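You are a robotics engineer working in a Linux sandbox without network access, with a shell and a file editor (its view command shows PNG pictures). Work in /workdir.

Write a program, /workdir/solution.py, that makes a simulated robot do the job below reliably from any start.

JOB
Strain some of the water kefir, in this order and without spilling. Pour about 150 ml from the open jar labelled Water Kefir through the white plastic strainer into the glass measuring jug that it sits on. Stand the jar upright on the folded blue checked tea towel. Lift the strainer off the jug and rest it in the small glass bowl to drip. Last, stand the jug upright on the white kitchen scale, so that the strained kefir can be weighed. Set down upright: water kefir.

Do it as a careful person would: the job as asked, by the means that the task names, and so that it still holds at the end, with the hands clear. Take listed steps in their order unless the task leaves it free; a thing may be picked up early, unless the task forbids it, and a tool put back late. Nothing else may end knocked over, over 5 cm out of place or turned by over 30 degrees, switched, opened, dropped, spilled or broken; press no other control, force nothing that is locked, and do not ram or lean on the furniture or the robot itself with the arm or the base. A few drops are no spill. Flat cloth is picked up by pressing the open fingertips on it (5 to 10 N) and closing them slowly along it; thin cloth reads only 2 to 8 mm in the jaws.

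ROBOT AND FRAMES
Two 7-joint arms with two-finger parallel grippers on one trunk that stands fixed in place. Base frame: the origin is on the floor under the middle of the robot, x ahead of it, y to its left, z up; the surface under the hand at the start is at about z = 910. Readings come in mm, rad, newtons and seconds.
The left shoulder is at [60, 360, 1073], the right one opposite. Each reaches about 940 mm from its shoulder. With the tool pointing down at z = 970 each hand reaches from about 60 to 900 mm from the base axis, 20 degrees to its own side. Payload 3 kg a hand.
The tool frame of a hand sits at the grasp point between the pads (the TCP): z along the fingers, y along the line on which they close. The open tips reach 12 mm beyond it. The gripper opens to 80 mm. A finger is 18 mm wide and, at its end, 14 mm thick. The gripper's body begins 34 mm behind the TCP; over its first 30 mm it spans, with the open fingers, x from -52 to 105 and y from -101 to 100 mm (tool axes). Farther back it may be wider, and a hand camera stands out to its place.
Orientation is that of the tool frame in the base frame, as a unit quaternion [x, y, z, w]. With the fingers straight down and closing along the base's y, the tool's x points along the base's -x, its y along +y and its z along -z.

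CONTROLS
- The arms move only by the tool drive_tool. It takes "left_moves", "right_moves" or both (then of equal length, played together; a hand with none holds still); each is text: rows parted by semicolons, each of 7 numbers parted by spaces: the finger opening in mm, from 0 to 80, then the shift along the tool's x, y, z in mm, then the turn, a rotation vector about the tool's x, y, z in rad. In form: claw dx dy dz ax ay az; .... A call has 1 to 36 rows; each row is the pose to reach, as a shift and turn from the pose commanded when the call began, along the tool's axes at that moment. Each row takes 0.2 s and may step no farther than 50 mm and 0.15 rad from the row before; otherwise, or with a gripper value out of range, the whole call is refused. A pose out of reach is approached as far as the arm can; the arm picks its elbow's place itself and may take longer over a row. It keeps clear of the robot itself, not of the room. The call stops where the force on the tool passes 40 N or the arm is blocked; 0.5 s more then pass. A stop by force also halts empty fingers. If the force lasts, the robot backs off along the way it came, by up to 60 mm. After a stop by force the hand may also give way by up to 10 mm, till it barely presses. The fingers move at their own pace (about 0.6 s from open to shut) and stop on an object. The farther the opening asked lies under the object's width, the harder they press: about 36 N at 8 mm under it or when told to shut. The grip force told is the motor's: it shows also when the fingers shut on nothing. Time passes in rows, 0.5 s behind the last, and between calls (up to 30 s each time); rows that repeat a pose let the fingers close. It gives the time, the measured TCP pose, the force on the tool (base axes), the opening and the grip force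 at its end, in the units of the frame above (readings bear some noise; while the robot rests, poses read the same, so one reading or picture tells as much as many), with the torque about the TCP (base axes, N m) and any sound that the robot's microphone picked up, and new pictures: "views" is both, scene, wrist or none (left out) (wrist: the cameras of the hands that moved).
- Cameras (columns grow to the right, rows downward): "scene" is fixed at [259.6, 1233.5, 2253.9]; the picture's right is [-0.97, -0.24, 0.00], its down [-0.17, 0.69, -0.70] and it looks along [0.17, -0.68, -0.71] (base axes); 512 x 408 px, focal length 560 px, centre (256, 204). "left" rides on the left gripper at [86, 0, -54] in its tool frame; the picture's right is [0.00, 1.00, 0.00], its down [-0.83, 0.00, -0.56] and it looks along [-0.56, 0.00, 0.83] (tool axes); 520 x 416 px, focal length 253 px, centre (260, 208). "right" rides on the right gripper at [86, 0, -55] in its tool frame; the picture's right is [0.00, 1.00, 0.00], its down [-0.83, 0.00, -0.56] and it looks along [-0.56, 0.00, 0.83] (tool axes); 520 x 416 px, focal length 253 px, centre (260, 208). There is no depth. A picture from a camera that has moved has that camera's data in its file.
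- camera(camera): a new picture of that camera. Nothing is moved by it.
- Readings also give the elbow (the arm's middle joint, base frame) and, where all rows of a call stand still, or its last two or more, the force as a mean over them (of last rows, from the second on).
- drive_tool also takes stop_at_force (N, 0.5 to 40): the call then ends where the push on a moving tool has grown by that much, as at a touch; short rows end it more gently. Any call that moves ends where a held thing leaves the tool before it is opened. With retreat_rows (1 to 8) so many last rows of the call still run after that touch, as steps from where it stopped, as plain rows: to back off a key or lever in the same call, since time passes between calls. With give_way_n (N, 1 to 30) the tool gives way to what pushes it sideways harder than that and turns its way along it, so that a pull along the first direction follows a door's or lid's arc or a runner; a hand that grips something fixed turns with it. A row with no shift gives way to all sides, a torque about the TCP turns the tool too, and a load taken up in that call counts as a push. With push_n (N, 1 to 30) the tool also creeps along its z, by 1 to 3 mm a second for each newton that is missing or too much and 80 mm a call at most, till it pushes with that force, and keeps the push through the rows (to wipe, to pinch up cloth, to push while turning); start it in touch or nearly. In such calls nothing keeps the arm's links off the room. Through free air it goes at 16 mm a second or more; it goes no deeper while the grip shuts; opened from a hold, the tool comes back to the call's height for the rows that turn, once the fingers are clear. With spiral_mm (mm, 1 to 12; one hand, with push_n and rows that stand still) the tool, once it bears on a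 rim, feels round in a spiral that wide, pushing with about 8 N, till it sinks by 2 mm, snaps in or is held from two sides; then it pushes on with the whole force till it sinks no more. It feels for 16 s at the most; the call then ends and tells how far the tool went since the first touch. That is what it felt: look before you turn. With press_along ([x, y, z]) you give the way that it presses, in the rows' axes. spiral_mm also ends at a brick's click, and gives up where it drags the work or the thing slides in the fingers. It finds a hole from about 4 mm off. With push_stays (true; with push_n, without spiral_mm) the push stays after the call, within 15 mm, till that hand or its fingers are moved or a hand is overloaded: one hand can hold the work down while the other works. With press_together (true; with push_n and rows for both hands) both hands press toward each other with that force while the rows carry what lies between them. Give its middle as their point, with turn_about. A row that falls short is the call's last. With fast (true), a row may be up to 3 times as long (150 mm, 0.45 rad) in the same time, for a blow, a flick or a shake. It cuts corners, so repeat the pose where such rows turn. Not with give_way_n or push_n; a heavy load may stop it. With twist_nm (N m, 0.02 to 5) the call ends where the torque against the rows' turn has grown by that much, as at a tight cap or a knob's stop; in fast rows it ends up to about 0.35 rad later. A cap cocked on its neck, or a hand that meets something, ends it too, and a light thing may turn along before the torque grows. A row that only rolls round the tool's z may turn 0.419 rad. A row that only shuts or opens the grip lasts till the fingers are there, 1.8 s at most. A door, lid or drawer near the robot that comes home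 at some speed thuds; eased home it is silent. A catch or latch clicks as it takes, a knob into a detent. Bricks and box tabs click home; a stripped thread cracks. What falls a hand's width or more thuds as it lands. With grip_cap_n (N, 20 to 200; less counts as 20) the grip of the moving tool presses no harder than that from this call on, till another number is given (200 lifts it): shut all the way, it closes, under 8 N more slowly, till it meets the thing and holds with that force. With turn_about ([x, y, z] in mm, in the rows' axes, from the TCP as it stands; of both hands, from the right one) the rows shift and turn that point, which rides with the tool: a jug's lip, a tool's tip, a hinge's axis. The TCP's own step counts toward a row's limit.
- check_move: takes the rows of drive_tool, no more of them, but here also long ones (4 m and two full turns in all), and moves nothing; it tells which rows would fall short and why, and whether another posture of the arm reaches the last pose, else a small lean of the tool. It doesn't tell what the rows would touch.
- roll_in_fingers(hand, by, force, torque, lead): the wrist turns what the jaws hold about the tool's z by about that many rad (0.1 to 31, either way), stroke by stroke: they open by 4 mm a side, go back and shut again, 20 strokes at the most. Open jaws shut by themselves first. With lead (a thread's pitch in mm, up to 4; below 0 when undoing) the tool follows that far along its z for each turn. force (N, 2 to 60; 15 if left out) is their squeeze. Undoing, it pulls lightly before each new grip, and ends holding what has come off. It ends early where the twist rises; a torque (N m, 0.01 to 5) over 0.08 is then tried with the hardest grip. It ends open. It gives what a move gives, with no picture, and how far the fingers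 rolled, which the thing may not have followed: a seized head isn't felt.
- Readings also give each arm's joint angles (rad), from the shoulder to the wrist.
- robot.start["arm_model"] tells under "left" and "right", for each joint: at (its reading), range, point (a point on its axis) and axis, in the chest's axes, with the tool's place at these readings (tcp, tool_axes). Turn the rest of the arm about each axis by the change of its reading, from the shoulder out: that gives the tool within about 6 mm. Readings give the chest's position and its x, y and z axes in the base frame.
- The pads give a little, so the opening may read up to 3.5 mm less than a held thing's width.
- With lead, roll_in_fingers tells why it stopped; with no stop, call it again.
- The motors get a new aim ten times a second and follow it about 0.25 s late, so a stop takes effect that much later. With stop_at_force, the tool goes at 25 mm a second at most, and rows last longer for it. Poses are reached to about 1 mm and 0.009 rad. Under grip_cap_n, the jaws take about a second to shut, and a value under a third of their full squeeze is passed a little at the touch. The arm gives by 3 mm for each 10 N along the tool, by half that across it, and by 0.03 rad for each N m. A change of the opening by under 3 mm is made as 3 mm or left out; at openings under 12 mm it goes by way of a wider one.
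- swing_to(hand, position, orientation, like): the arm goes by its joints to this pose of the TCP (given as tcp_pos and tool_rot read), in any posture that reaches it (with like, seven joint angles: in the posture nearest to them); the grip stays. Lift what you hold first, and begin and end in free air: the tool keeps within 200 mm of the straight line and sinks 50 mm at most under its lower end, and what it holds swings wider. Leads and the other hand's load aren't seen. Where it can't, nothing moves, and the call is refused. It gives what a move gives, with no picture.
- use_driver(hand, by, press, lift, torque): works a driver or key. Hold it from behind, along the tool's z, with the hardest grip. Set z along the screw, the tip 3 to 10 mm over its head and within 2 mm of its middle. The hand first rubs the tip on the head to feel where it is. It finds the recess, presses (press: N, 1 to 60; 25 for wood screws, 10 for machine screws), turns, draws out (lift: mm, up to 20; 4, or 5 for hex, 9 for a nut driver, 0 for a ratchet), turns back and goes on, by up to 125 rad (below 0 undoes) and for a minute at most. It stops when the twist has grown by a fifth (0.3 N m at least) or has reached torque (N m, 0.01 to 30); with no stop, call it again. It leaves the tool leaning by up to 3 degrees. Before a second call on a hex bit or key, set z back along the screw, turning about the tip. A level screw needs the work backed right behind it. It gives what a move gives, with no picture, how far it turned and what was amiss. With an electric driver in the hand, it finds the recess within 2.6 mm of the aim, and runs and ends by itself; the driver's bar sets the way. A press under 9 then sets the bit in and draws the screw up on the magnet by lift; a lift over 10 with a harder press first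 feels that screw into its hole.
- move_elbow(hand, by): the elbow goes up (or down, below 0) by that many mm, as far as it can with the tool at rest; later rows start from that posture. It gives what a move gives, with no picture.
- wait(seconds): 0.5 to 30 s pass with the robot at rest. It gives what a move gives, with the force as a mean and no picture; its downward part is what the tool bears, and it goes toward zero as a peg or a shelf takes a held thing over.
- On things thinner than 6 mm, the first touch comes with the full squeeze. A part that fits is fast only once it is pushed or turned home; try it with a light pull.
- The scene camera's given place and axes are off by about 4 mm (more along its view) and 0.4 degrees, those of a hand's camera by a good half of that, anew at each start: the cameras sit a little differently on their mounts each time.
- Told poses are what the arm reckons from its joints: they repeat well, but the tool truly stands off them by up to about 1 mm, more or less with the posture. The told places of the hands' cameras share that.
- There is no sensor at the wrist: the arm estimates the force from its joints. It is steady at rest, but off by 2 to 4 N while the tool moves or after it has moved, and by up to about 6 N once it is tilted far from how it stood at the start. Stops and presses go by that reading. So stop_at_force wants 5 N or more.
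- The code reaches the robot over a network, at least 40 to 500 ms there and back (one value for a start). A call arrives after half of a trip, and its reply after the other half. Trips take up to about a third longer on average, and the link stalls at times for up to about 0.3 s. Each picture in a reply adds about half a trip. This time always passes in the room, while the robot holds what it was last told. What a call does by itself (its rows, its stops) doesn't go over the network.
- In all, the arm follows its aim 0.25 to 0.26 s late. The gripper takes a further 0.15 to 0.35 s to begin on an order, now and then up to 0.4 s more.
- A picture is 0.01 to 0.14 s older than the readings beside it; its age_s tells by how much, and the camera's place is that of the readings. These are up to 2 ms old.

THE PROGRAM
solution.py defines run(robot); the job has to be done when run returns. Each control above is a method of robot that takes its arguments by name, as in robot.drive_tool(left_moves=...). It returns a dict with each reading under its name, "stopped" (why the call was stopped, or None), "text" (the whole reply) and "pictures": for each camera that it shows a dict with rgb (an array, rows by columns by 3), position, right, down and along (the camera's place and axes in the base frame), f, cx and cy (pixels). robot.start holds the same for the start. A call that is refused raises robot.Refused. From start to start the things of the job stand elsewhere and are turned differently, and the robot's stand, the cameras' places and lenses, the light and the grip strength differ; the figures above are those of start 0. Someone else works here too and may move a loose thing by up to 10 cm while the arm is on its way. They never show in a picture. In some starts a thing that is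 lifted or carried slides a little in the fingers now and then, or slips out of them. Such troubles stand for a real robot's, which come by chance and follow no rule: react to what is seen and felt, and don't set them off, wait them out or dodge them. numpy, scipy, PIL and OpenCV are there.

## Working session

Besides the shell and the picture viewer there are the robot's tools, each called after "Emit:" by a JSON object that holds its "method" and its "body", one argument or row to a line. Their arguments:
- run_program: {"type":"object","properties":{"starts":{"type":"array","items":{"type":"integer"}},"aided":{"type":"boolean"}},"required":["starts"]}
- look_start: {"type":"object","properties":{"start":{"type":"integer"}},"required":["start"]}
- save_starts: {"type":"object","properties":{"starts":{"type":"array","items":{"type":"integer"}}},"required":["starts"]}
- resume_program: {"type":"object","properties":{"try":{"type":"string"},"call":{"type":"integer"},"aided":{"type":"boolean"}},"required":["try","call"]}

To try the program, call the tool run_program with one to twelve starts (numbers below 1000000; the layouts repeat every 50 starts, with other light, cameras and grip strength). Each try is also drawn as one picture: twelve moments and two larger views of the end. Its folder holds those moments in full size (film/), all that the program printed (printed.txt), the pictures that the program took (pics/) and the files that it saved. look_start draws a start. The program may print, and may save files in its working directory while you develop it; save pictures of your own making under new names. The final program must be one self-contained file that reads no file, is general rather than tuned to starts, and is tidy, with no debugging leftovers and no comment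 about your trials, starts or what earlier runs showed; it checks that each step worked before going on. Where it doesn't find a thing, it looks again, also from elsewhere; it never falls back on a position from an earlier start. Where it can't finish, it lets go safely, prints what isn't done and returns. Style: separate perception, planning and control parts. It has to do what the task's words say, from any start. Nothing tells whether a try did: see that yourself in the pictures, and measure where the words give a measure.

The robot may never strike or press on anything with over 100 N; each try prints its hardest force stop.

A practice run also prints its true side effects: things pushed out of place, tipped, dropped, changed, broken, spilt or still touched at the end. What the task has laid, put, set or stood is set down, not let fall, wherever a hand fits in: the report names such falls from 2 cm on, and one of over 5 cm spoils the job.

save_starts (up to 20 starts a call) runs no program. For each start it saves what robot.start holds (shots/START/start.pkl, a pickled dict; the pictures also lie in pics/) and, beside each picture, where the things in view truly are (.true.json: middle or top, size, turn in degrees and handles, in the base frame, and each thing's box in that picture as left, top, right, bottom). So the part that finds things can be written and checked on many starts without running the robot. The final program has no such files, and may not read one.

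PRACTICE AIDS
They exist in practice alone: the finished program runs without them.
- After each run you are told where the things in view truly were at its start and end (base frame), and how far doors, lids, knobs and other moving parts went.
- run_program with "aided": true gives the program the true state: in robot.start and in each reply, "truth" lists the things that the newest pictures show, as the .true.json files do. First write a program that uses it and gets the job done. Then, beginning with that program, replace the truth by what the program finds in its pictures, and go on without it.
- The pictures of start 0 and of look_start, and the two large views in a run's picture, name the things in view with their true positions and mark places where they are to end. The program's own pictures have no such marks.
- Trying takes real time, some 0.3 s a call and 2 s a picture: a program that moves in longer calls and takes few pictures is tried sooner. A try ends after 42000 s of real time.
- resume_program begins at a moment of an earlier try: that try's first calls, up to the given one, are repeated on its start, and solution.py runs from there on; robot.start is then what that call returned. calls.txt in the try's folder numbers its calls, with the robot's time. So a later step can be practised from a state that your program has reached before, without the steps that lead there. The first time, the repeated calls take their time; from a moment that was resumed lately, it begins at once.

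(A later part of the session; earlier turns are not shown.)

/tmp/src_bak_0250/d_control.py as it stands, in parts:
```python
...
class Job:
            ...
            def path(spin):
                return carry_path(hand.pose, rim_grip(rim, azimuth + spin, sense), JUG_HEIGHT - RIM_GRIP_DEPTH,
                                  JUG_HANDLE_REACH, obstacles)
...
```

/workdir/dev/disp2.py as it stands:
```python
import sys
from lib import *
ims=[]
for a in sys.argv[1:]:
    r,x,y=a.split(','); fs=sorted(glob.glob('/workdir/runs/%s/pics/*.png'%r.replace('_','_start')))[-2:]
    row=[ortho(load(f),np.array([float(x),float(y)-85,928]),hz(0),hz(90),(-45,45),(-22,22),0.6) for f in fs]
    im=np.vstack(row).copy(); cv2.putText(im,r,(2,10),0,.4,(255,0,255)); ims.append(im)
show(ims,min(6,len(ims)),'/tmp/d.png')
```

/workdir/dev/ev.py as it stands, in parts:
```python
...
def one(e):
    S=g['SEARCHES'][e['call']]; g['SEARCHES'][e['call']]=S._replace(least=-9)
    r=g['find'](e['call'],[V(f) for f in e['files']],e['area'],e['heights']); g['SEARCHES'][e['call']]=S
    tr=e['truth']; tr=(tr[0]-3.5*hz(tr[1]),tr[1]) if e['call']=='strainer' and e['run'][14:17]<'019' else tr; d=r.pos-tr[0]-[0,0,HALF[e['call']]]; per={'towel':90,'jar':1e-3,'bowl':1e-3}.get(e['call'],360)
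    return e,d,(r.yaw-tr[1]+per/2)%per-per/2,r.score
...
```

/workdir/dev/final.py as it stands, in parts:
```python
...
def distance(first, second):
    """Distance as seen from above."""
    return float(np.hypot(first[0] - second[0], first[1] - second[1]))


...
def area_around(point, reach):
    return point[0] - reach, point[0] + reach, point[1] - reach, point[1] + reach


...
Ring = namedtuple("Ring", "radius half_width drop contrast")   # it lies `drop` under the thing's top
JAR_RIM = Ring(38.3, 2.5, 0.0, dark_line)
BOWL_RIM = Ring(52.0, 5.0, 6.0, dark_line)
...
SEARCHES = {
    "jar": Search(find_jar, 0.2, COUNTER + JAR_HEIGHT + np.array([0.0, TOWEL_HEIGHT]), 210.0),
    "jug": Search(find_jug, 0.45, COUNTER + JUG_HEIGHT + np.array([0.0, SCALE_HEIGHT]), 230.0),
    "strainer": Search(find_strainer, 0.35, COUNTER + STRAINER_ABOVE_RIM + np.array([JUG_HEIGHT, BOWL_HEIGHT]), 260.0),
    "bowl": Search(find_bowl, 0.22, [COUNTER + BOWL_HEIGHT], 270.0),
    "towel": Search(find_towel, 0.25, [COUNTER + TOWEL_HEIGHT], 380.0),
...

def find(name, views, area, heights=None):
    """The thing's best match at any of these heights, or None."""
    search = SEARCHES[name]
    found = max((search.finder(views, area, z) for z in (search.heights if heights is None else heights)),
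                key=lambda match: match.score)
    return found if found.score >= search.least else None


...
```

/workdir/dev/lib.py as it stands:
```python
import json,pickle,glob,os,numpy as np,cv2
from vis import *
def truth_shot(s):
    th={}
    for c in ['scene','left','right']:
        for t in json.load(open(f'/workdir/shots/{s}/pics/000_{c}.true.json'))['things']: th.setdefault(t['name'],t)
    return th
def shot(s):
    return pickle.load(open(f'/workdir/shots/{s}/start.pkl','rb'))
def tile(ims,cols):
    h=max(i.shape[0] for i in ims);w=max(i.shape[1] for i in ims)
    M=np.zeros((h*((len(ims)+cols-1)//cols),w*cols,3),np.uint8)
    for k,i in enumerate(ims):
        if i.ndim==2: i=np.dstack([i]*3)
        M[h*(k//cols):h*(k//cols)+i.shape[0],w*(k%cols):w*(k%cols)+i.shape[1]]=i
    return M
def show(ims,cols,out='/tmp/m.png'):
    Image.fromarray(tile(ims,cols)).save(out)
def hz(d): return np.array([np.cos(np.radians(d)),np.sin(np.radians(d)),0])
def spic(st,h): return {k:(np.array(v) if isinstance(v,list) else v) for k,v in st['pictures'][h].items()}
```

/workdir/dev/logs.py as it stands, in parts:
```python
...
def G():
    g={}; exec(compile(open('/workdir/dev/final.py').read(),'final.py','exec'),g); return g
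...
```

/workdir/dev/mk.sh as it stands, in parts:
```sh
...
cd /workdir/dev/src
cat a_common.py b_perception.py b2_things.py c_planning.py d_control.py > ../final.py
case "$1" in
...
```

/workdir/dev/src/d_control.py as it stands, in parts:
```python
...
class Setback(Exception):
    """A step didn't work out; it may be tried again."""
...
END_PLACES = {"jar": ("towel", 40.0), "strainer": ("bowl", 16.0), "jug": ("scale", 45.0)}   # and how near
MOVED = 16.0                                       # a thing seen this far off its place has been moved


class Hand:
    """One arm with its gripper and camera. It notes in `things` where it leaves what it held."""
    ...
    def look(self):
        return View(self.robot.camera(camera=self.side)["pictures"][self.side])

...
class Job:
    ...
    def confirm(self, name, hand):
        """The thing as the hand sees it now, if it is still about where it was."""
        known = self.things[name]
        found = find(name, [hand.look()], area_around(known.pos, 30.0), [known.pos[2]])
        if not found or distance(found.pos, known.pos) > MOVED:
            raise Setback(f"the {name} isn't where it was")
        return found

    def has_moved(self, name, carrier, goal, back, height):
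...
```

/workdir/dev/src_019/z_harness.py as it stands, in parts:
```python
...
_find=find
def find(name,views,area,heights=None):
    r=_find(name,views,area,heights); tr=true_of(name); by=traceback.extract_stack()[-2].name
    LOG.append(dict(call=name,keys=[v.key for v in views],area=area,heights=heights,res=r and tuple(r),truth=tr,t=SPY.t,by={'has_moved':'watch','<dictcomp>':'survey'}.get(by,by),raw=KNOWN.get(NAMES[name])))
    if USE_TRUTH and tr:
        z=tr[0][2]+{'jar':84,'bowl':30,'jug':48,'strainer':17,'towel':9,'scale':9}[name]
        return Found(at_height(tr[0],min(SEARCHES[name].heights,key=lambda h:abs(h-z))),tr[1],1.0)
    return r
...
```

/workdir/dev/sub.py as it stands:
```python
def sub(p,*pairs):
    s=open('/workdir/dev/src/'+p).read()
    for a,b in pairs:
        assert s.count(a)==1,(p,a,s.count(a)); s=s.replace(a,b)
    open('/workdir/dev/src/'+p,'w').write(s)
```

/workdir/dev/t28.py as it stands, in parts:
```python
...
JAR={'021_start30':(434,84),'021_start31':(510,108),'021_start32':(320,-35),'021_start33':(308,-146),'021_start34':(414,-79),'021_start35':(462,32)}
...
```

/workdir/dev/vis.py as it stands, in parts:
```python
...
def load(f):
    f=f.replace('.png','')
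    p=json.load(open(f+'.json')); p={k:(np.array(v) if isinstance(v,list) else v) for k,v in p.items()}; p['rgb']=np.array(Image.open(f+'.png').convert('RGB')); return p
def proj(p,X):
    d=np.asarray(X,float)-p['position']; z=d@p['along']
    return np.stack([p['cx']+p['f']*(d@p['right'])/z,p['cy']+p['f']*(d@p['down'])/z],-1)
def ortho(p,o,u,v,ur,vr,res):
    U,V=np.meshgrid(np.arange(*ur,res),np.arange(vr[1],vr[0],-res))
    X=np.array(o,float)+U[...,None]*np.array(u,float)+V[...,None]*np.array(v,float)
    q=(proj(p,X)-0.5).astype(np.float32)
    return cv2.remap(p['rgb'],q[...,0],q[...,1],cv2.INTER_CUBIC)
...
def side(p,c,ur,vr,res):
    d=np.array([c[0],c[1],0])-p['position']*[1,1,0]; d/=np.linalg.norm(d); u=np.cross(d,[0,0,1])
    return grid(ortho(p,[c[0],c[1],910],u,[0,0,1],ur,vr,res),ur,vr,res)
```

View /tmp/m.png

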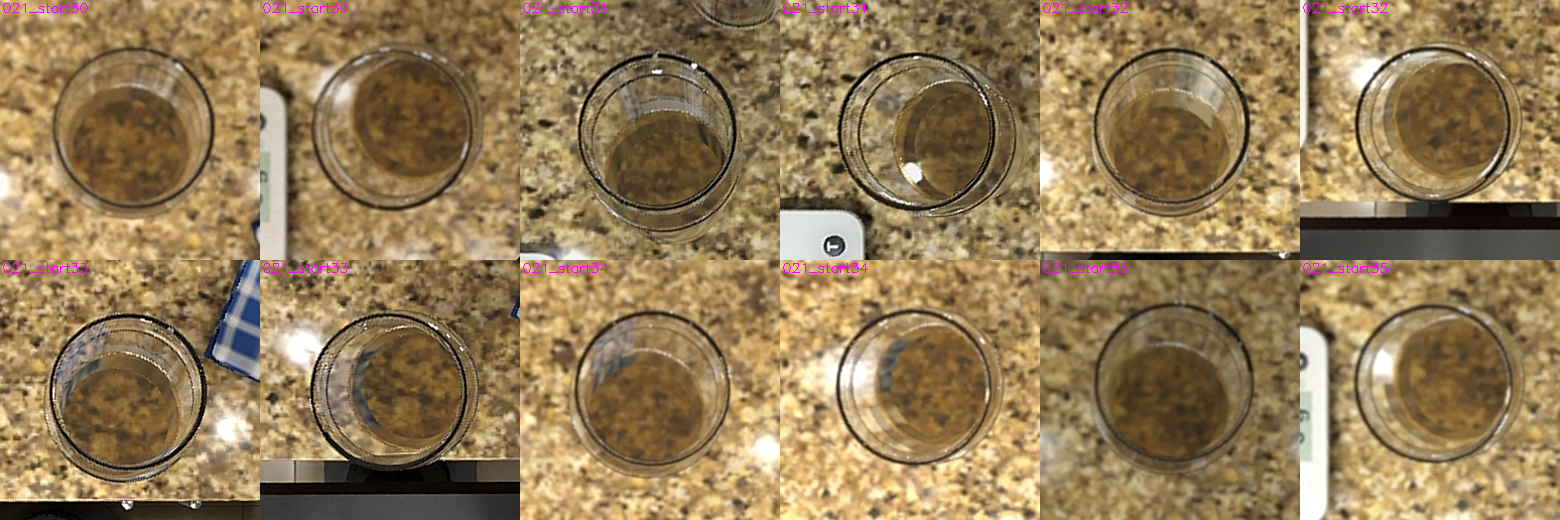

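```bash
cd /workdir/dev; export OMP_NUM_THREADS=1; cat > t29.py <<'E'
from logs import *
from lib import *
from multiprocessing import Pool
g=G(); C=pickle.load(open('jarcases.pkl','rb'))
def mk(sc,lo): return lambda i,o,u: np.clip((np.minimum(i,u)-o)/sc,lo,1.0)
def mk2(sc,lo): return lambda i,o,u: np.clip(((i+u)/2-o-0.25*np.abs(i-u))/sc,lo,1.0)
VAR={'now':(2.5,mk(.25,-.5)),'lo.25':(2.5,mk(.25,-.25)),'lo0':(2.5,mk(.25,0)),'s.15lo.25':(2.5,mk(.15,-.25)),'w3.2':(3.2,mk(.25,-.5)),'w3.2lo.25':(3.2,mk(.25,-.25)),'mean':(2.5,mk2(.25,-.5)),'meanlo.25':(2.5,mk2(.25,-.25))}
def one(a):
    r,by,fs,c=a; vs=[g['View'](load(f)) for f in fs]; out={}
    for k,(hw,f) in VAR.items():
        if by=='survey' and k not in('now','lo.25','w3.2lo.25'): continue
        ring=g['Ring'](38.3,hw,0.,f); area=g['WORK_AREA'] if by=='survey' else g['area_around'](c,120 if by=='locate' else 90)
        plan=g['Plan'](area,c[2],1.0,ring.radius+10); S=np.array([g['ring_scores'](v,ring,plan) for v in vs])
        A=g['agreed_scores'](vs,S,1.0) if len(vs)>1 else S[0]
        b=(np.array(plan.points.shape[:2])-A.shape)//2; P=plan.points[b[0]:b[0]+A.shape[0],b[1]:b[1]+A.shape[1]]
        d=np.hypot(P[...,0]-c[0],P[...,1]-c[1]); far=np.where(d>(60 if by=='survey' else 22),A,-1); near=np.where(d>45,A,-1)
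        out[k]=(A[d<12].max(),far.max(),near.max())
    return r,by,out
if __name__=='__main__':
    with Pool(2) as P: R=P.map(one,C,1)
    for by in('survey','locate','confirm'):
        for k in VAR:
            a=np.array([o[k] for r,b,o in R if b==by and k in o])
            if len(a): print(by,k,len(a),'true low',np.sort(a[:,0])[:4].round(2),'med %.2f'%np.median(a[:,0]),'| false high',np.sort(a[:,1])[-3:].round(2),'med %.2f'%np.median(a[:,1]),'| >45',np.sort(a[:,2])[-2:].round(2),'| margin %.2f'%(a[:,0]-a[:,1]).min())
E
time python3 t29.py
```

```text
survey now 27 true low [0.35 0.36 0.39 0.43] med 0.62 | false high [0.08 0.09 0.11] med 0.06 | >45 [0.09 0.11] | margin 0.29
survey lo.25 27 true low [0.37 0.4  0.42 0.43] med 0.65 | false high [0.12 0.16 0.18] med 0.10 | >45 [0.16 0.18] | margin 0.26
survey w3.2lo.25 27 true low [0.39 0.44 0.47 0.54] med 0.70 | false high [0.19 0.2  0.21] med 0.15 | >45 [0.2  0.21] | margin 0.24
locate now 52 true low [0.22 0.26 0.28 0.29] med 0.76 | false high [0.05 0.05 0.05] med 0.03 | >45 [0.05 0.05] | margin 0.19
locate lo.25 52 true low [0.33 0.36 0.38 0.39] med 0.77 | false high [0.11 0.11 0.12] med 0.06 | >45 [0.11 0.12] | margin 0.26
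locate lo0 52 true low [0.44 0.47 0.49 0.49] med 0.80 | false high [0.23 0.24 0.25] med 0.18 | >45 [0.24 0.25] | margin 0.27
locate s.15lo.25 52 true low [0.37 0.4  0.42 0.42] med 0.82 | false high [0.16 0.17 0.17] med 0.12 | >45 [0.17 0.17] | margin 0.28
locate w3.2 52 true low [0.36 0.39 0.41 0.44] med 0.76 | false high [0.07 0.08 0.11] med 0.05 | >45 [0.08 0.11] | margin 0.29
locate w3.2lo.25 52 true low [0.41 0.45 0.45 0.49] med 0.79 | false high [0.14 0.14 0.19] med 0.10 | >45 [0.14 0.19] | margin 0.32
locate mean 52 true low [0.28 0.31 0.32 0.34] med 0.84 | false high [0.13 0.14 0.16] med 0.09 | >45 [0.14 0.16] | margin 0.19
locate meanlo.25 52 true low [0.38 0.41 0.42 0.43] med 0.85 | false high [0.19 0.2  0.2 ] med 0.13 | >45 [0.2 0.2] | margin 0.26
confirm now 22 true low [0.14 0.16 0.18 0.18] med 0.37 | false high [0.08 0.09 0.11] med 0.05 | >45 [0.09 0.11] | margin 0.11
confirm lo.25 22 true low [0.22 0.24 0.26 0.27] med 0.41 | false high [0.14 0.14 0.15] med 0.10 | >45 [0.14 0.15] | margin 0.16
confirm lo0 22 true low [0.34 0.36 0.38 0.38] med 0.48 | false high [0.25 0.26 0.28] med 0.20 | >45 [0.26 0.26] | margin 0.16
confirm s.15lo.25 22 true low [0.28 0.31 0.32 0.33] med 0.51 | false high [0.2  0.21 0.21] med 0.15 | >45 [0.21 0.21] | margin 0.18
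confirm w3.2 22 true low [0.23 0.29 0.31 0.32] med 0.48 | false high [0.11 0.13 0.17] med 0.09 | >45 [0.13 0.17] | margin 0.14
confirm w3.2lo.25 22 true low [0.3  0.34 0.36 0.37] med 0.52 | false high [0.16 0.18 0.23] med 0.13 | >45 [0.18 0.23] | margin 0.17
confirm mean 22 true low [0.23 0.27 0.28 0.3 ] med 0.47 | false high [0.17 0.18 0.19] med 0.13 | >45 [0.18 0.19] | margin 0.13
confirm meanlo.25 22 true low [0.29 0.31 0.32 0.34] med 0.50 | false high [0.2  0.22 0.23] med 0.16 | >45 [0.22 0.23] | margin 0.16
real	1m6.601s
user	2m2.700s
sys	0m5.187s
```

```bash
cd /workdir/dev; export OMP_NUM_THREADS=1; python3 - <<'E'
from sub import sub
sub('b_perception.py',("JAR_RIM = Ring(38.3, 2.5, 0.0, dark_line)","JAR_RIM = Ring(38.3, 3.2, 0.0, dark_line)"))
sub('b2_things.py',('''def find(name, views, area, heights=None):
    """The thing's best match at any of these heights, or None."""
    search = SEARCHES[name]
    found = max((search.finder(views, area, z) for z in (search.heights if heights is None else heights)),
                key=lambda match: match.score)
    return found if found.score >= search.least else None
''','''def find(name, views, area):
    """The thing's best match at any of its heights, or None."""
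    search = SEARCHES[name]
    found = max((search.finder(views, area, z) for z in search.heights), key=lambda match: match.score)
    return found if found.score >= search.least else None


def is_still_there(name, view, known):
    """Whether one view bears out a known place. A match right there may be fainter than a new find."""
    search = SEARCHES[name]
    found = search.finder([view], area_around(known.pos, 30.0), known.pos[2])
    return found.score >= 0.65 * search.least and distance(found.pos, known.pos) <= MOVED
'''),
('''

def find(name, views, area):''','''MOVED = 16.0                                       # a thing seen this far off its place has been moved


def find(name, views, area):'''))
sub('d_control.py',('''MOVED = 16.0                                       # a thing seen this far off its place has been moved
''',''),
('''        """The thing as the hand sees it now, if it is still about where it was."""
        known = self.things[name]
        found = find(name, [hand.look()], area_around(known.pos, 30.0), [known.pos[2]])
        if not found or distance(found.pos, known.pos) > MOVED:
            raise Setback(f"the {name} isn't where it was")
        return found
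''','''        if not is_still_there(name, hand.look(), self.things[name]):
            raise Setback(f"the {name} isn't where it was")
'''))
s=open('src/z_harness.py').read()
s=s.replace("def find(name,views,area,heights=None):\n    r=_find(name,views,area,heights);","def find(name,views,area,heights=None):\n    r=_find(name,views,area);")
open('src/z_harness.py','w').write(s)
s=open('ev.py').read()
s=s.replace("S._replace(least=-9)","S._replace(least=-9,heights=S.heights if e['heights'] is None else e['heights'])").replace("e['area'],e['heights'])","e['area'])")
open('ev.py','w').write(s)
E
./mk.sh final; sed -n '/^SEARCHES/,/^# =====/p' final.py; python3 ev.py jar '01[6-9]*' '020*'; python3 - <<'E'
from logs import *
from lib import *
g=G(); C=pickle.load(open('jarcases.pkl','rb'))
for r,by,fs,c in C:
    if r>'021':
        vs=[g['View'](load(f)) for f in fs]; j=g['find_jar'](vs,g['WORK_AREA'] if by=='survey' else g['area_around'](c,120 if by=='locate' else 30),1078.)
        print(r[9:],by[:3],(j.pos-c)[:2].round(1),round(j.score,2),end='; ')
        if by=='confirm':
            al=sorted(glob.glob('/workdir/runs/%s/pics/*right.png'%r))
print()
from t28 import JAR
for r,c in JAR.items():
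    al=sorted(glob.glob('/workdir/runs/%s/pics/*right.png'%r)); out=[]
    for f in al:
        p=load(f); z=p['position'][2]
        if p['along'][2]>-.4 and 1040<z<1125:
            a=p['along']*[1,1,0]; a/=np.linalg.norm(a); short=z<1060 and not (out and out[-1][0]=='s')
            e=p['position']+a*(138 if short else 100)+[0,0,26.5]
            out.append(('s' if short else 'h',round(g['find_neck'](g['View'](p),e).score,2)))
    print(r,' '.join('%s%.2f'%o for o in out))
ims=[]
for r,c in (('021_start33',(700,334)),('021_start35',(668,417)),('021_start34',(660,273))):
    al=sorted(glob.glob('/workdir/runs/%s/pics/*.png'%r),key=os.path.basename)[-7:]; c=np.array([*c,960.])
    ok=[f for f in al if 40<proj(load(f),c)[0]<480 and 40<proj(load(f),c)[1]<376 and (c-load(f)['position'])@load(f)['along']>0]
    for f in sorted(ok,key=lambda f:(load(f)['position'][2]-960)/np.linalg.norm(load(f)['position']-c))[:2]:
        ims.append(side(load(f),c,(-130,130),(-30,120),0.55)[:,:,:])
show(ims,3)
E
```

```text
SEARCHES = {
    "jar": Search(find_jar, 0.2, COUNTER + JAR_HEIGHT + np.array([0.0, TOWEL_HEIGHT]), 210.0),
    "jug": Search(find_jug, 0.45, COUNTER + JUG_HEIGHT + np.array([0.0, SCALE_HEIGHT]), 230.0),
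    "strainer": Search(find_strainer, 0.35, COUNTER + STRAINER_ABOVE_RIM + np.array([JUG_HEIGHT, BOWL_HEIGHT]), 260.0),
    "bowl": Search(find_bowl, 0.22, [COUNTER + BOWL_HEIGHT], 270.0),
    "towel": Search(find_towel, 0.25, [COUNTER + TOWEL_HEIGHT], 380.0),
    "scale": Search(find_scale, 0.47, [COUNTER + SCALE_HEIGHT], 380.0),
}
MOVED = 16.0                                       # a thing seen this far off its place has been moved


def find(name, views, area):
    """The thing's best match at any of its heights, or None."""
    search = SEARCHES[name]
    found = max((search.finder(views, area, z) for z in search.heights), key=lambda match: match.score)
    return found if found.score >= search.least else None


def is_still_there(name, view, known):
    """Whether one view bears out a known place. A match right there may be fainter than a new find."""
    search = SEARCHES[name]
    found = search.finder([view], area_around(known.pos, 30.0), known.pos[2])
    return found.score >= 0.65 * search.least and distance(found.pos, known.pos) <= MOVED


# ======================================================================================
jar confirm 13 bias [-0.9 -0.7] err 2.5/8.7 yaw -0..0 score 0.34/0.53 badz 0 []
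jar locate 47 bias [-0.8  0.4] err 2.7/308.6 yaw -0..0 score 0.04/0.71 badz 1 [('016_11', 100, 308), ('019_23', 52, 230), ('019_23', 98, 239)]
jar survey 21 bias [0.2 0. ] err 2.2/6.2 yaw -0..0 score 0.41/0.69 badz 0 []
30 sur [4.3 2.4] 0.58; 30 loc [ 1.  -1.2] 0.34; 30 con [2.9 0.5] 0.21; 30 loc [ 0.8 -0.9] 0.33; 30 con [2.1 1. ] 0.28; 31 sur [-0.2 -2.1] 0.71; 31 loc [-1.  -3.5] 0.92; 31 con [-3.6 -3.2] 0.66; 32 sur [0.1 1.3] 0.76; 32 loc [ 2.5 -1. ] 0.76; 32 con [6.4 0.5] 0.42; 33 sur [-1.  2.] 0.44; 33 loc [-0.5  0.9] 0.77; 33 con [-1.6  1. ] 0.61; 33 loc [11.4 -0.9] 0.96; 33 con [10.7 -1.4] 0.58; 34 sur [ 0.1 -3.8] 0.69; 34 loc [ 1.1 -1.3] 0.7; 34 con [ 0.8 -1.5] 0.41; 35 sur [ 0.6 -0.7] 0.52; 35 loc [ 3.5 -1.8] 0.67; 35 con [ 3.9 -2.2] 0.28; 35 con [0.7 0.2] 0.26; 
021_start30 s0.91 h0.46 h0.40
021_start31 s0.90 h0.76 h0.72
021_start32 s0.93 h0.39 h0.56
021_start33 s0.92 h0.69 s0.91 h0.69 h0.65
021_start34 s0.94 h0.68 h0.55
021_start35 s0.93 h0.44 h0.31 s0.94 h0.51 h0.47
```

View /workdir/runs/021_start33/film.png

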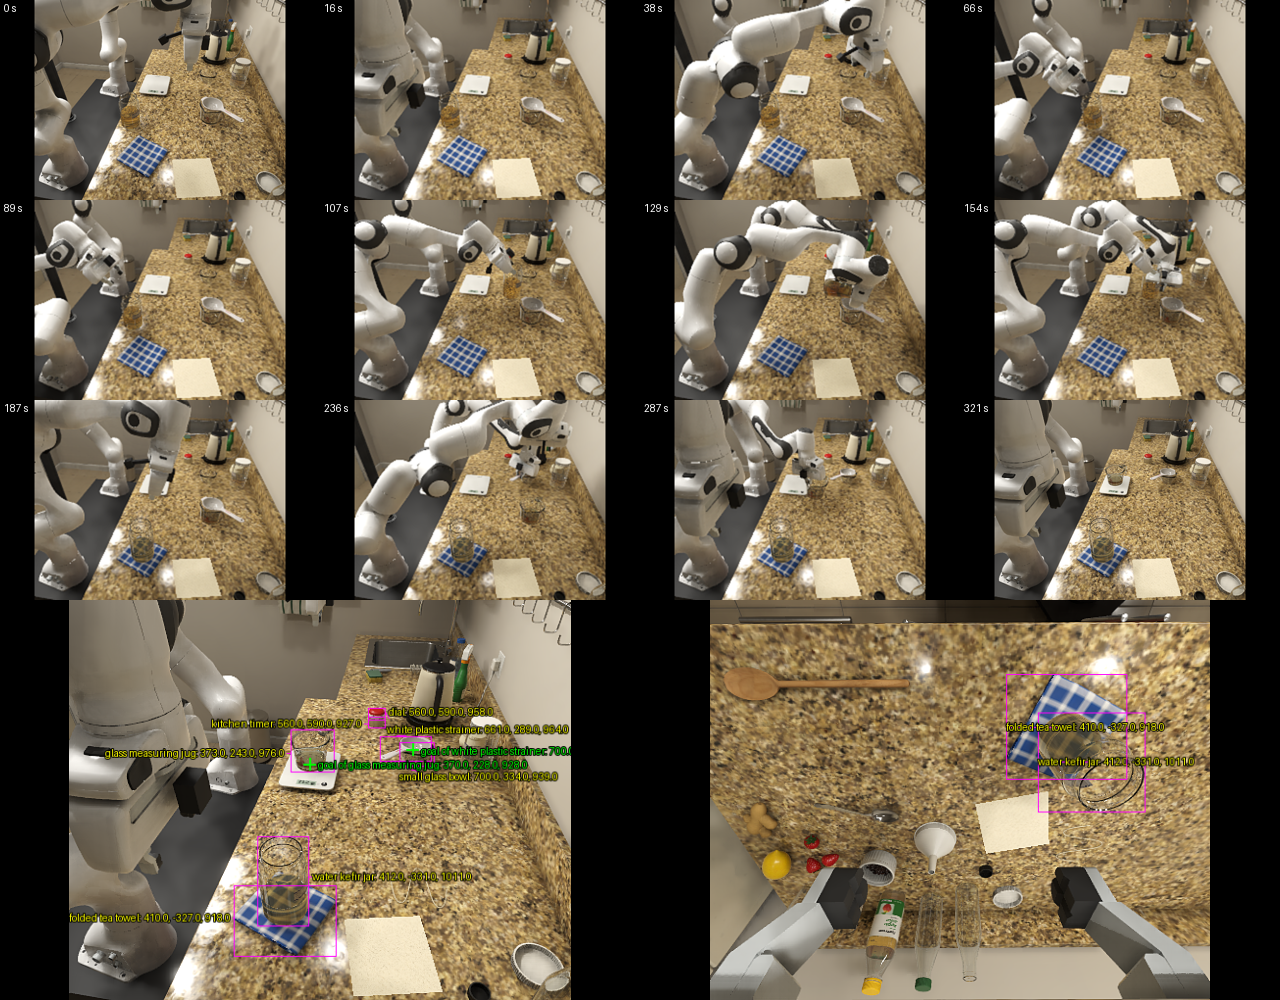

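View /tmp/m.png

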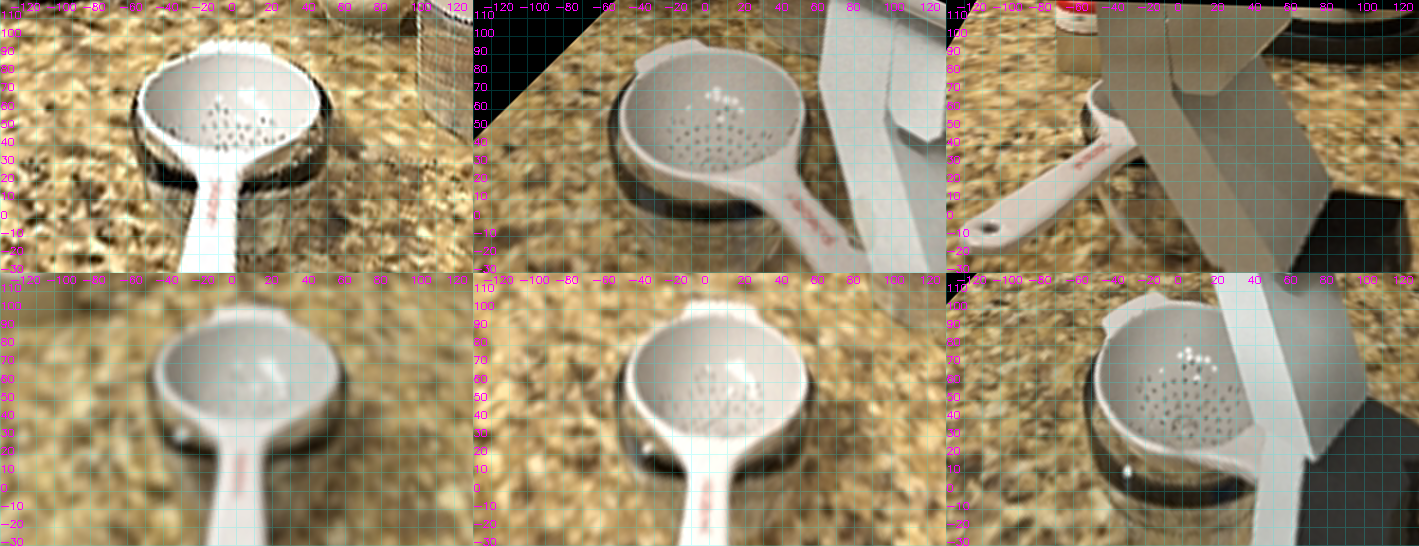

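```bash
cd /workdir/dev; export OMP_NUM_THREADS=1; python3 mock.py | awk '{print $5, $NF}' | sort | uniq -c; cmp final.py ../solution.py && echo same; awk 'length>120' final.py | wc -l
```

```text
     30 YYY {}
same
0
```

Emit:
{"method": "run_program", "body": {
  "starts": [36,37,38,39,40],
  "aided": false
}}

```text
start 36: the program ran to its end; ended at 271 s after 215 calls; force stops 0; side effects: none; picture: runs/022_start36/film.png
truly, at the start (base frame, mm): water kefir jar middle [265.0, 61.0, 994.0], turned -162.0 degrees; glass measuring jug middle [658.0, 14.0, 958.0], turned 60.0 degrees; folded tea towel middle [287.0, -307.0, 918.0], turned 59.0 degrees; white plastic strainer middle [691.0, -35.0, 996.0], turned -40.0 degrees; small glass bowl middle [577.0, 450.0, 939.0], turned -177.0 degrees; kitchen scale pan top [320.0, 278.0, 928.0], turned 0.0 degrees; cotton string middle [642.0, -175.0, 911.0]; kitchen scale middle [320.0, 260.0, 919.0], turned 0.0 degrees; kitchen scale tare button middle [375.0, 174.0, 929.0], slid to -0.0 (shut 0.0, open 2.0); white jar lid middle [840.0, 360.0, 1073.0], turned -82.0 degrees; dial middle [510.0, 640.0, 958.0], turned to 0.0 degrees (shut 0.0, open 355.0); muslin jar cover middle [580.0, -340.0, 910.0], its own corners [[485.0, -278.0, 910.0], [518.0, -435.0, 910.0], [675.0, -402.0, 910.0], [642.0, -245.0, 910.0]], 100% lying open
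truly, at the end (base frame, mm): water kefir jar middle [287.0, -305.0, 1011.0], turned 154.0 degrees; glass measuring jug middle [331.0, 294.0, 976.0], turned 33.0 degrees; folded tea towel middle [287.0, -307.0, 918.0], turned 59.0 degrees; white plastic strainer middle [548.0, 402.0, 964.0], turned -121.0 degrees; small glass bowl middle [577.0, 450.0, 939.0], turned -177.0 degrees; kitchen scale pan top [320.0, 278.0, 928.0], turned 0.0 degrees; wooden spoon middle [270.0, -700.0, 918.0], turned -90.0 degrees
truly, parts that move: kitchen scale tare button slides from 0 (shut) to 2 (open) mm: -0 at the start, -0 to -0 on the way, -0 at the end; dial turns from 0 (shut) to 355 (open) degrees: 0 at the start, 0 to 0 on the way, 0 at the end; kettle lid turns from 0 (shut) to 82 (open) degrees: -0 at the start, -0 to -0 on the way, -0 at the end; kettle switch turns from 0 (shut) to 14 (open) degrees: 0 at the start, 0 to 0 on the way, 0 at the end
The jug holds about 143 ml. Done.

start 37: the program ran to its end; ended at 328 s after 227 calls; force stops 0; side effects: none; picture: runs/022_start37/film.png
truly, at the start (base frame, mm): water kefir jar middle [400.0, -27.0, 994.0], turned 27.0 degrees; glass measuring jug middle [708.0, -36.0, 958.0], turned 60.0 degrees; folded tea towel middle [354.0, -375.0, 918.0], turned -77.0 degrees; white plastic strainer middle [741.0, -85.0, 996.0], turned -40.0 degrees; small glass bowl middle [714.0, 194.0, 939.0], turned 112.0 degrees; kitchen scale pan top [370.0, 228.0, 928.0], turned 0.0 degrees; cotton string middle [692.0, -224.0, 911.0]; muslin jar cover middle [630.0, -390.0, 910.0], its own corners [[535.0, -328.0, 910.0], [568.0, -485.0, 910.0], [725.0, -452.0, 910.0], [692.0, -295.0, 910.0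]], 100% lying open; kitchen scale tare button middle [425.0, 124.0, 929.0], slid to -0.0 (shut 0.0, open 2.0); kitchen scale middle [370.0, 210.0, 919.0], turned 0.0 degrees; black bottle cap middle [785.0, -450.0, 918.0], turned -90.0 degrees
truly, at the end (base frame, mm): water kefir jar middle [354.0, -370.0, 1011.0], turned 58.0 degrees; glass measuring jug middle [373.0, 241.0, 976.0], turned 56.0 degrees; folded tea towel middle [355.0, -375.0, 918.0], turned -77.0 degrees; white plastic strainer middle [661.0, 180.0, 964.0], turned -170.0 degrees; small glass bowl middle [714.0, 194.0, 939.0], turned 112.0 degrees; kitchen scale pan top [370.0, 228.0, 928.0], turned 0.0 degrees
truly, parts that move: kitchen scale tare button slides from 0 (shut) to 2 (open) mm: -0 at the start, -0 to -0 on the way, -0 at the end; kettle lid turns from 0 (shut) to 82 (open) degrees: -0 at the start, -0 to -0 on the way, -0 at the end; dial turns from 0 (shut) to 355 (open) degrees: 0 at the start, 0 to 0 on the way, 0 at the end
The jug holds about 151 ml. Done.

start 38: the program ran to its end; ended at 465 s after 338 calls; force stops 0; side effects: none; picture: runs/022_start38/film.png
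truly, at the start (base frame, mm): water kefir jar middle [421.0, 114.0, 994.0], turned -92.0 degrees; glass measuring jug middle [758.0, 64.0, 958.0], turned 60.0 degrees; folded tea towel middle [399.0, -188.0, 918.0], turned -110.0 degrees; white plastic strainer middle [791.0, 15.0, 996.0], turned -40.0 degrees; small glass bowl middle [757.0, 419.0, 939.0], turned 61.0 degrees; kitchen scale pan top [420.0, 328.0, 928.0], turned 0.0 degrees; kitchen scale middle [420.0, 310.0, 919.0], turned 0.0 degrees; kitchen scale tare button middle [475.0, 224.0, 929.0], slid to -0.0 (shut 0.0, open 2.0); dial middle [610.0, 690.0, 958.0], turned to 0.0 degrees (shut 0.0, open 355.0)
truly, at the end (base frame, mm): water kefir jar middle [403.0, -187.0, 1011.0], turned -89.0 degrees; glass measuring jug middle [422.0, 343.0, 976.0], turned 57.0 degrees; folded tea towel middle [399.0, -188.0, 918.0], turned -110.0 degrees; white plastic strainer middle [723.0, 375.0, 964.0], turned -131.0 degrees; small glass bowl middle [757.0, 419.0, 939.0], turned 61.0 degrees; kitchen scale pan top [420.0, 328.0, 928.0], turned 0.0 degrees; wooden spoon middle [370.0, -650.0, 918.0], turned -90.0 degrees; kitchen scale middle [420.0, 310.0, 919.0], turned 0.0 degrees
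truly, parts that move: kitchen scale tare button slides from 0 (shut) to 2 (open) mm: -0 at the start, -0 to -0 on the way, -0 at the end; dial turns from 0 (shut) to 355 (open) degrees: 0 at the start, 0 to 0 on the way, 0 at the end; kettle switch turns from 0 (shut) to 14 (open) degrees: 0 at the start, 0 to 0 on the way, 0 at the end
Setback: the jar slipped out of the fingers
Setback: the jar has slid in the fingers
Setback: the jar slipped out of the fingers
The jug holds about 145 ml. Done.

start 39: the program ran to its end; ended at 312 s after 222 calls; force stops 0; side effects: none; picture: runs/022_start39/film.png
truly, at the start (base frame, mm): water kefir jar middle [393.0, -25.0, 994.0], turned -116.0 degrees; glass measuring jug middle [708.0, 14.0, 958.0], turned 60.0 degrees; folded tea towel middle [340.0, -381.0, 918.0], turned 122.0 degrees; white plastic strainer middle [741.0, -35.0, 996.0], turned -40.0 degrees; small glass bowl middle [702.0, 225.0, 939.0], turned -158.0 degrees; kitchen scale pan top [370.0, 278.0, 928.0], turned 0.0 degrees; cotton string middle [692.0, -174.0, 911.0]; muslin jar cover middle [630.0, -340.0, 910.0], its own corners [[535.0, -278.0, 910.0], [568.0, -435.0, 910.0], [725.0, -402.0, 910.0], [692.0, -245.0, 910.0]], 100% lying open; kitchen scale tare button middle [425.0, 174.0, 929.0], slid to -0.0 (shut 0.0, open 2.0); kitchen scale middle [370.0, 260.0, 919.0], turned 0.0 degrees
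truly, at the end (base frame, mm): water kefir jar middle [342.0, -386.0, 1011.0], turned -84.0 degrees; glass measuring jug middle [358.0, 305.0, 976.0], turned 61.0 degrees; folded tea towel middle [340.0, -381.0, 918.0], turned 122.0 degrees; white plastic strainer middle [641.0, 214.0, 976.0], turned -170.0 degrees; small glass bowl middle [705.0, 226.0, 939.0], turned -158.0 degrees; kitchen scale pan top [370.0, 278.0, 928.0], turned 0.0 degrees; wooden spoon middle [320.0, -700.0, 918.0], turned -90.0 degrees
truly, parts that move: kitchen scale tare button slides from 0 (shut) to 2 (open) mm: -0 at the start, -0 to -0 on the way, -0 at the end; dial turns from 0 (shut) to 355 (open) degrees: 0 at the start, 0 to 0 on the way, 0 at the end; kettle switch turns from 0 (shut) to 14 (open) degrees: 0 at the start, 0 to 0 on the way, 0 at the end
The jug holds about 150 ml. Done.

start 40: the program ran to its end; ended at 275 s after 216 calls; force stops 0; side effects: none; picture: runs/022_start40/film.png
truly, at the start (base frame, mm): water kefir jar middle [376.0, -69.0, 994.0], turned 47.0 degrees; glass measuring jug middle [658.0, 14.0, 958.0], turned 60.0 degrees; folded tea towel middle [310.0, -344.0, 918.0], turned 29.0 degrees; white plastic strainer middle [691.0, -35.0, 996.0], turned -40.0 degrees; small glass bowl middle [626.0, 316.0, 939.0], turned 130.0 degrees; kitchen scale pan top [320.0, 278.0, 928.0], turned 0.0 degrees; cotton string middle [642.0, -175.0, 911.0]; kitchen scale tare button middle [375.0, 174.0, 929.0], slid to -0.0 (shut 0.0, open 2.0); muslin jar cover middle [580.0, -340.0, 910.0], its own corners [[485.0, -278.0, 910.0], [518.0, -435.0, 910.0], [675.0, -402.0, 910.0], [642.0, -245.0, 910.0]], 100% lying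 open; kitchen scale middle [320.0, 260.0, 919.0], turned 0.0 degrees; white jar lid middle [840.0, 360.0, 1073.0], turned -82.0 degrees; black bottle cap middle [735.0, -400.0, 918.0], turned -90.0 degrees; glass bottle middle [820.0, -450.0, 1023.0], turned -100.0 degrees
truly, at the end (base frame, mm): water kefir jar middle [308.0, -340.0, 1011.0], turned 91.0 degrees; glass measuring jug middle [328.0, 289.0, 976.0], turned 27.0 degrees; folded tea towel middle [311.0, -344.0, 918.0], turned 29.0 degrees; white plastic strainer middle [588.0, 270.0, 964.0], turned -131.0 degrees; small glass bowl middle [626.0, 316.0, 939.0], turned 130.0 degrees; kitchen scale pan top [320.0, 278.0, 928.0], turned 0.0 degrees; wooden spoon middle [270.0, -700.0, 918.0], turned -90.0 degrees
truly, parts that move: kitchen scale tare button slides from 0 (shut) to 2 (open) mm: -0 at the start, -0 to -0 on the way, -0 at the end; kettle lid turns from 0 (shut) to 82 (open) degrees: -0 at the start, -0 to -0 on the way, -0 at the end; dial turns from 0 (shut) to 355 (open) degrees: 0 at the start, 0 to 0 on the way, 0 at the end
The jug holds about 148 ml. Done.
```

```bash
cd /workdir/dev; export OMP_NUM_THREADS=1; python3 disp2.py 022_36,320,260 022_37,370,210 022_38,420,310 022_39,370,260 022_40,320,260; python3 - <<'E'
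from lib import *
r='022_start39'; al=sorted(glob.glob('/workdir/runs/%s/pics/*.png'%r),key=os.path.basename)
print([os.path.basename(f)[:-4] for f in al[-18:]])
c=np.array([705,226,960.]); ims=[]
for f in al[-14:]:
    p=load(f); q=proj(p,c)
    if 20<q[0]<500 and 20<q[1]<396 and (c-p['position'])@p['along']>0:
        d=c-p['position']; L=np.linalg.norm(d); d/=L; u=np.cross(d,[0,0,1]); u/=np.linalg.norm(u); v=np.cross(u,d)
        im=ortho(p,c+[-30,-5,0],u,v,(-140,140),(-110,130),0.72); cv2.putText(im,os.path.basename(f),(2,14),0,.5,(255,0,255)); ims.append(im)
show(ims,4)
E
tail -75 ../runs/022_start39/calls.txt | cut -c1-110 | head -42
```

```text
['148_left', '151_left', '162_left', '165_left', '168_left', '183_right', '199_left', '201_left', '205_left', '207_left', '216_left', '218_left', '222_left', '235_right', '246_left', '249_left', '252_left', '254_left']
148 197.7 s check_move
149 204.9 s drive_tool
150 205.1 s check_move
151 205.3 s check_move
152 205.6 s check_move
153 205.8 s check_move
154 211.2 s drive_tool
155 211.5 s camera
156 214.4 s drive_tool
157 215.8 s drive_tool
158 217.9 s drive_tool
159 220.9 s swing_to
160 222.5 s drive_tool
161 224.9 s drive_tool
162 225.1 s check_move
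163 227.3 s drive_tool
164 227.6 s check_move
165 227.9 s check_move
166 228.2 s check_move
167 228.5 s check_move
168 235.8 s drive_tool
169 236.1 s camera
170 237.8 s drive_tool
171 238.1 s camera
172 238.8 s check_move
173 242.0 s drive_tool
174 242.2 s camera
175 244.0 s drive_tool
176 244.2 s camera
177 244.8 s check_move
178 245.1 s check_move
179 245.3 s check_move
180 245.6 s check_move
181 245.8 s check_move
182 246.1 s check_move
183 246.3 s check_move
184 249.9 s drive_tool
185 250.2 s camera
186 251.9 s drive_tool
187 252.1 s camera
188 252.6 s check_move
189 257.2 s drive_tool
```

View /tmp/m.png

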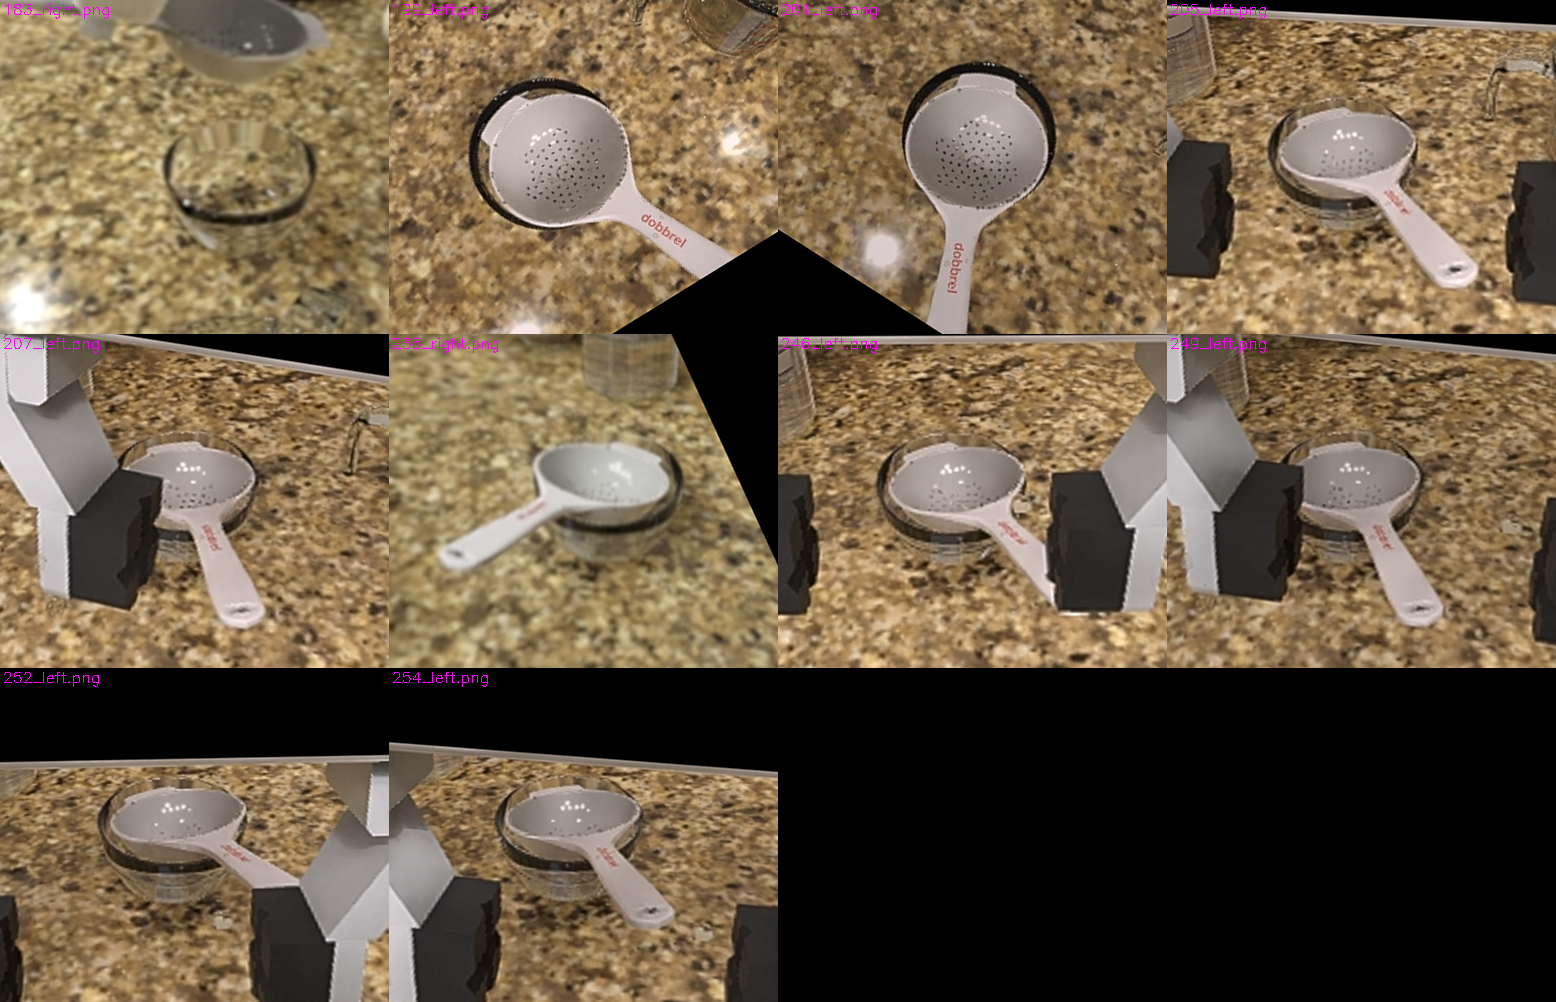

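View /tmp/d.png

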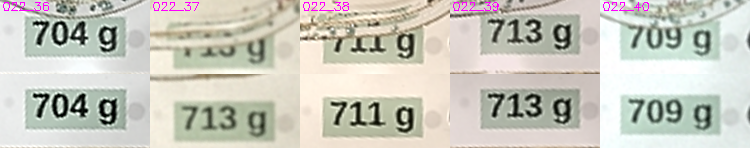

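```bash
cd /workdir/dev; export OMP_NUM_THREADS=1; python3 - <<'E'
from logs import *
from lib import *
g=G(); r='022_start38'
calls=[l.split() for l in open('/workdir/runs/%s/calls.txt'%r)]
cams=[c for c in calls if c[-1]=='camera']
fs=sorted(glob.glob('/workdir/runs/%s/pics/*.png'%r),key=os.path.basename)[3:]
ims=[]
for c,f in zip(cams,fs):
    p=load(f); z=p['position'][2]
    if 'right' in f and p['along'][2]>-.4 and z<1160:
        print(c[1],os.path.basename(f),p['position'].round(),end=' | ')
        if z<1135: im=p['rgb'][60:330,110:410].copy(); cv2.putText(im,c[1]+' z%d'%z,(2,14),0,.5,(255,0,255)); ims.append(cv2.resize(im,None,fx=.8,fy=.8))
    elif 'left' in f and z<1000: print('L',end='')
print(); print([ (c[1]) for c in calls if c[-1]=='swing_to'])
show(ims,6)
E
```

```text
57.2 059_right.png [ 259.   91. 1155.] | 62.6 062_right.png [ 279.   94. 1055.] | 68.5 066_right.png [ 318.   98. 1052.] | 103.7 104_right.png [ 260.   91. 1151.] | 109.1 106_right.png [ 280.   93. 1050.] | 114.9 110_right.png [ 318.   98. 1053.] | 117.7 113_right.png [ 318.   99. 1081.] | 122.3 116_right.png [ 534.  119. 1136.] | 129.7 119_right.png [ 534.  119. 1136.] | LLLLLLLLLLLLLLLL180.9 164_right.png [ 535.  118. 1135.] | 227.5 199_right.png [ 476.  136. 1156.] | 232.9 201_right.png [ 496.  136. 1056.] | 238.6 205_right.png [ 531.  135. 1053.] | 269.0 235_right.png [ 477.  137. 1152.] | 274.4 237_right.png [ 497.  137. 1053.] | 280.1 241_right.png [ 534.  135. 1053.] | 282.8 243_right.png [ 534.  134. 1080.] | 
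['2.8', '18.0', '80.8', '184.1', '207.7', '250.4', '303.2', '317.9', '375.8', '447.3', '464.4']
```

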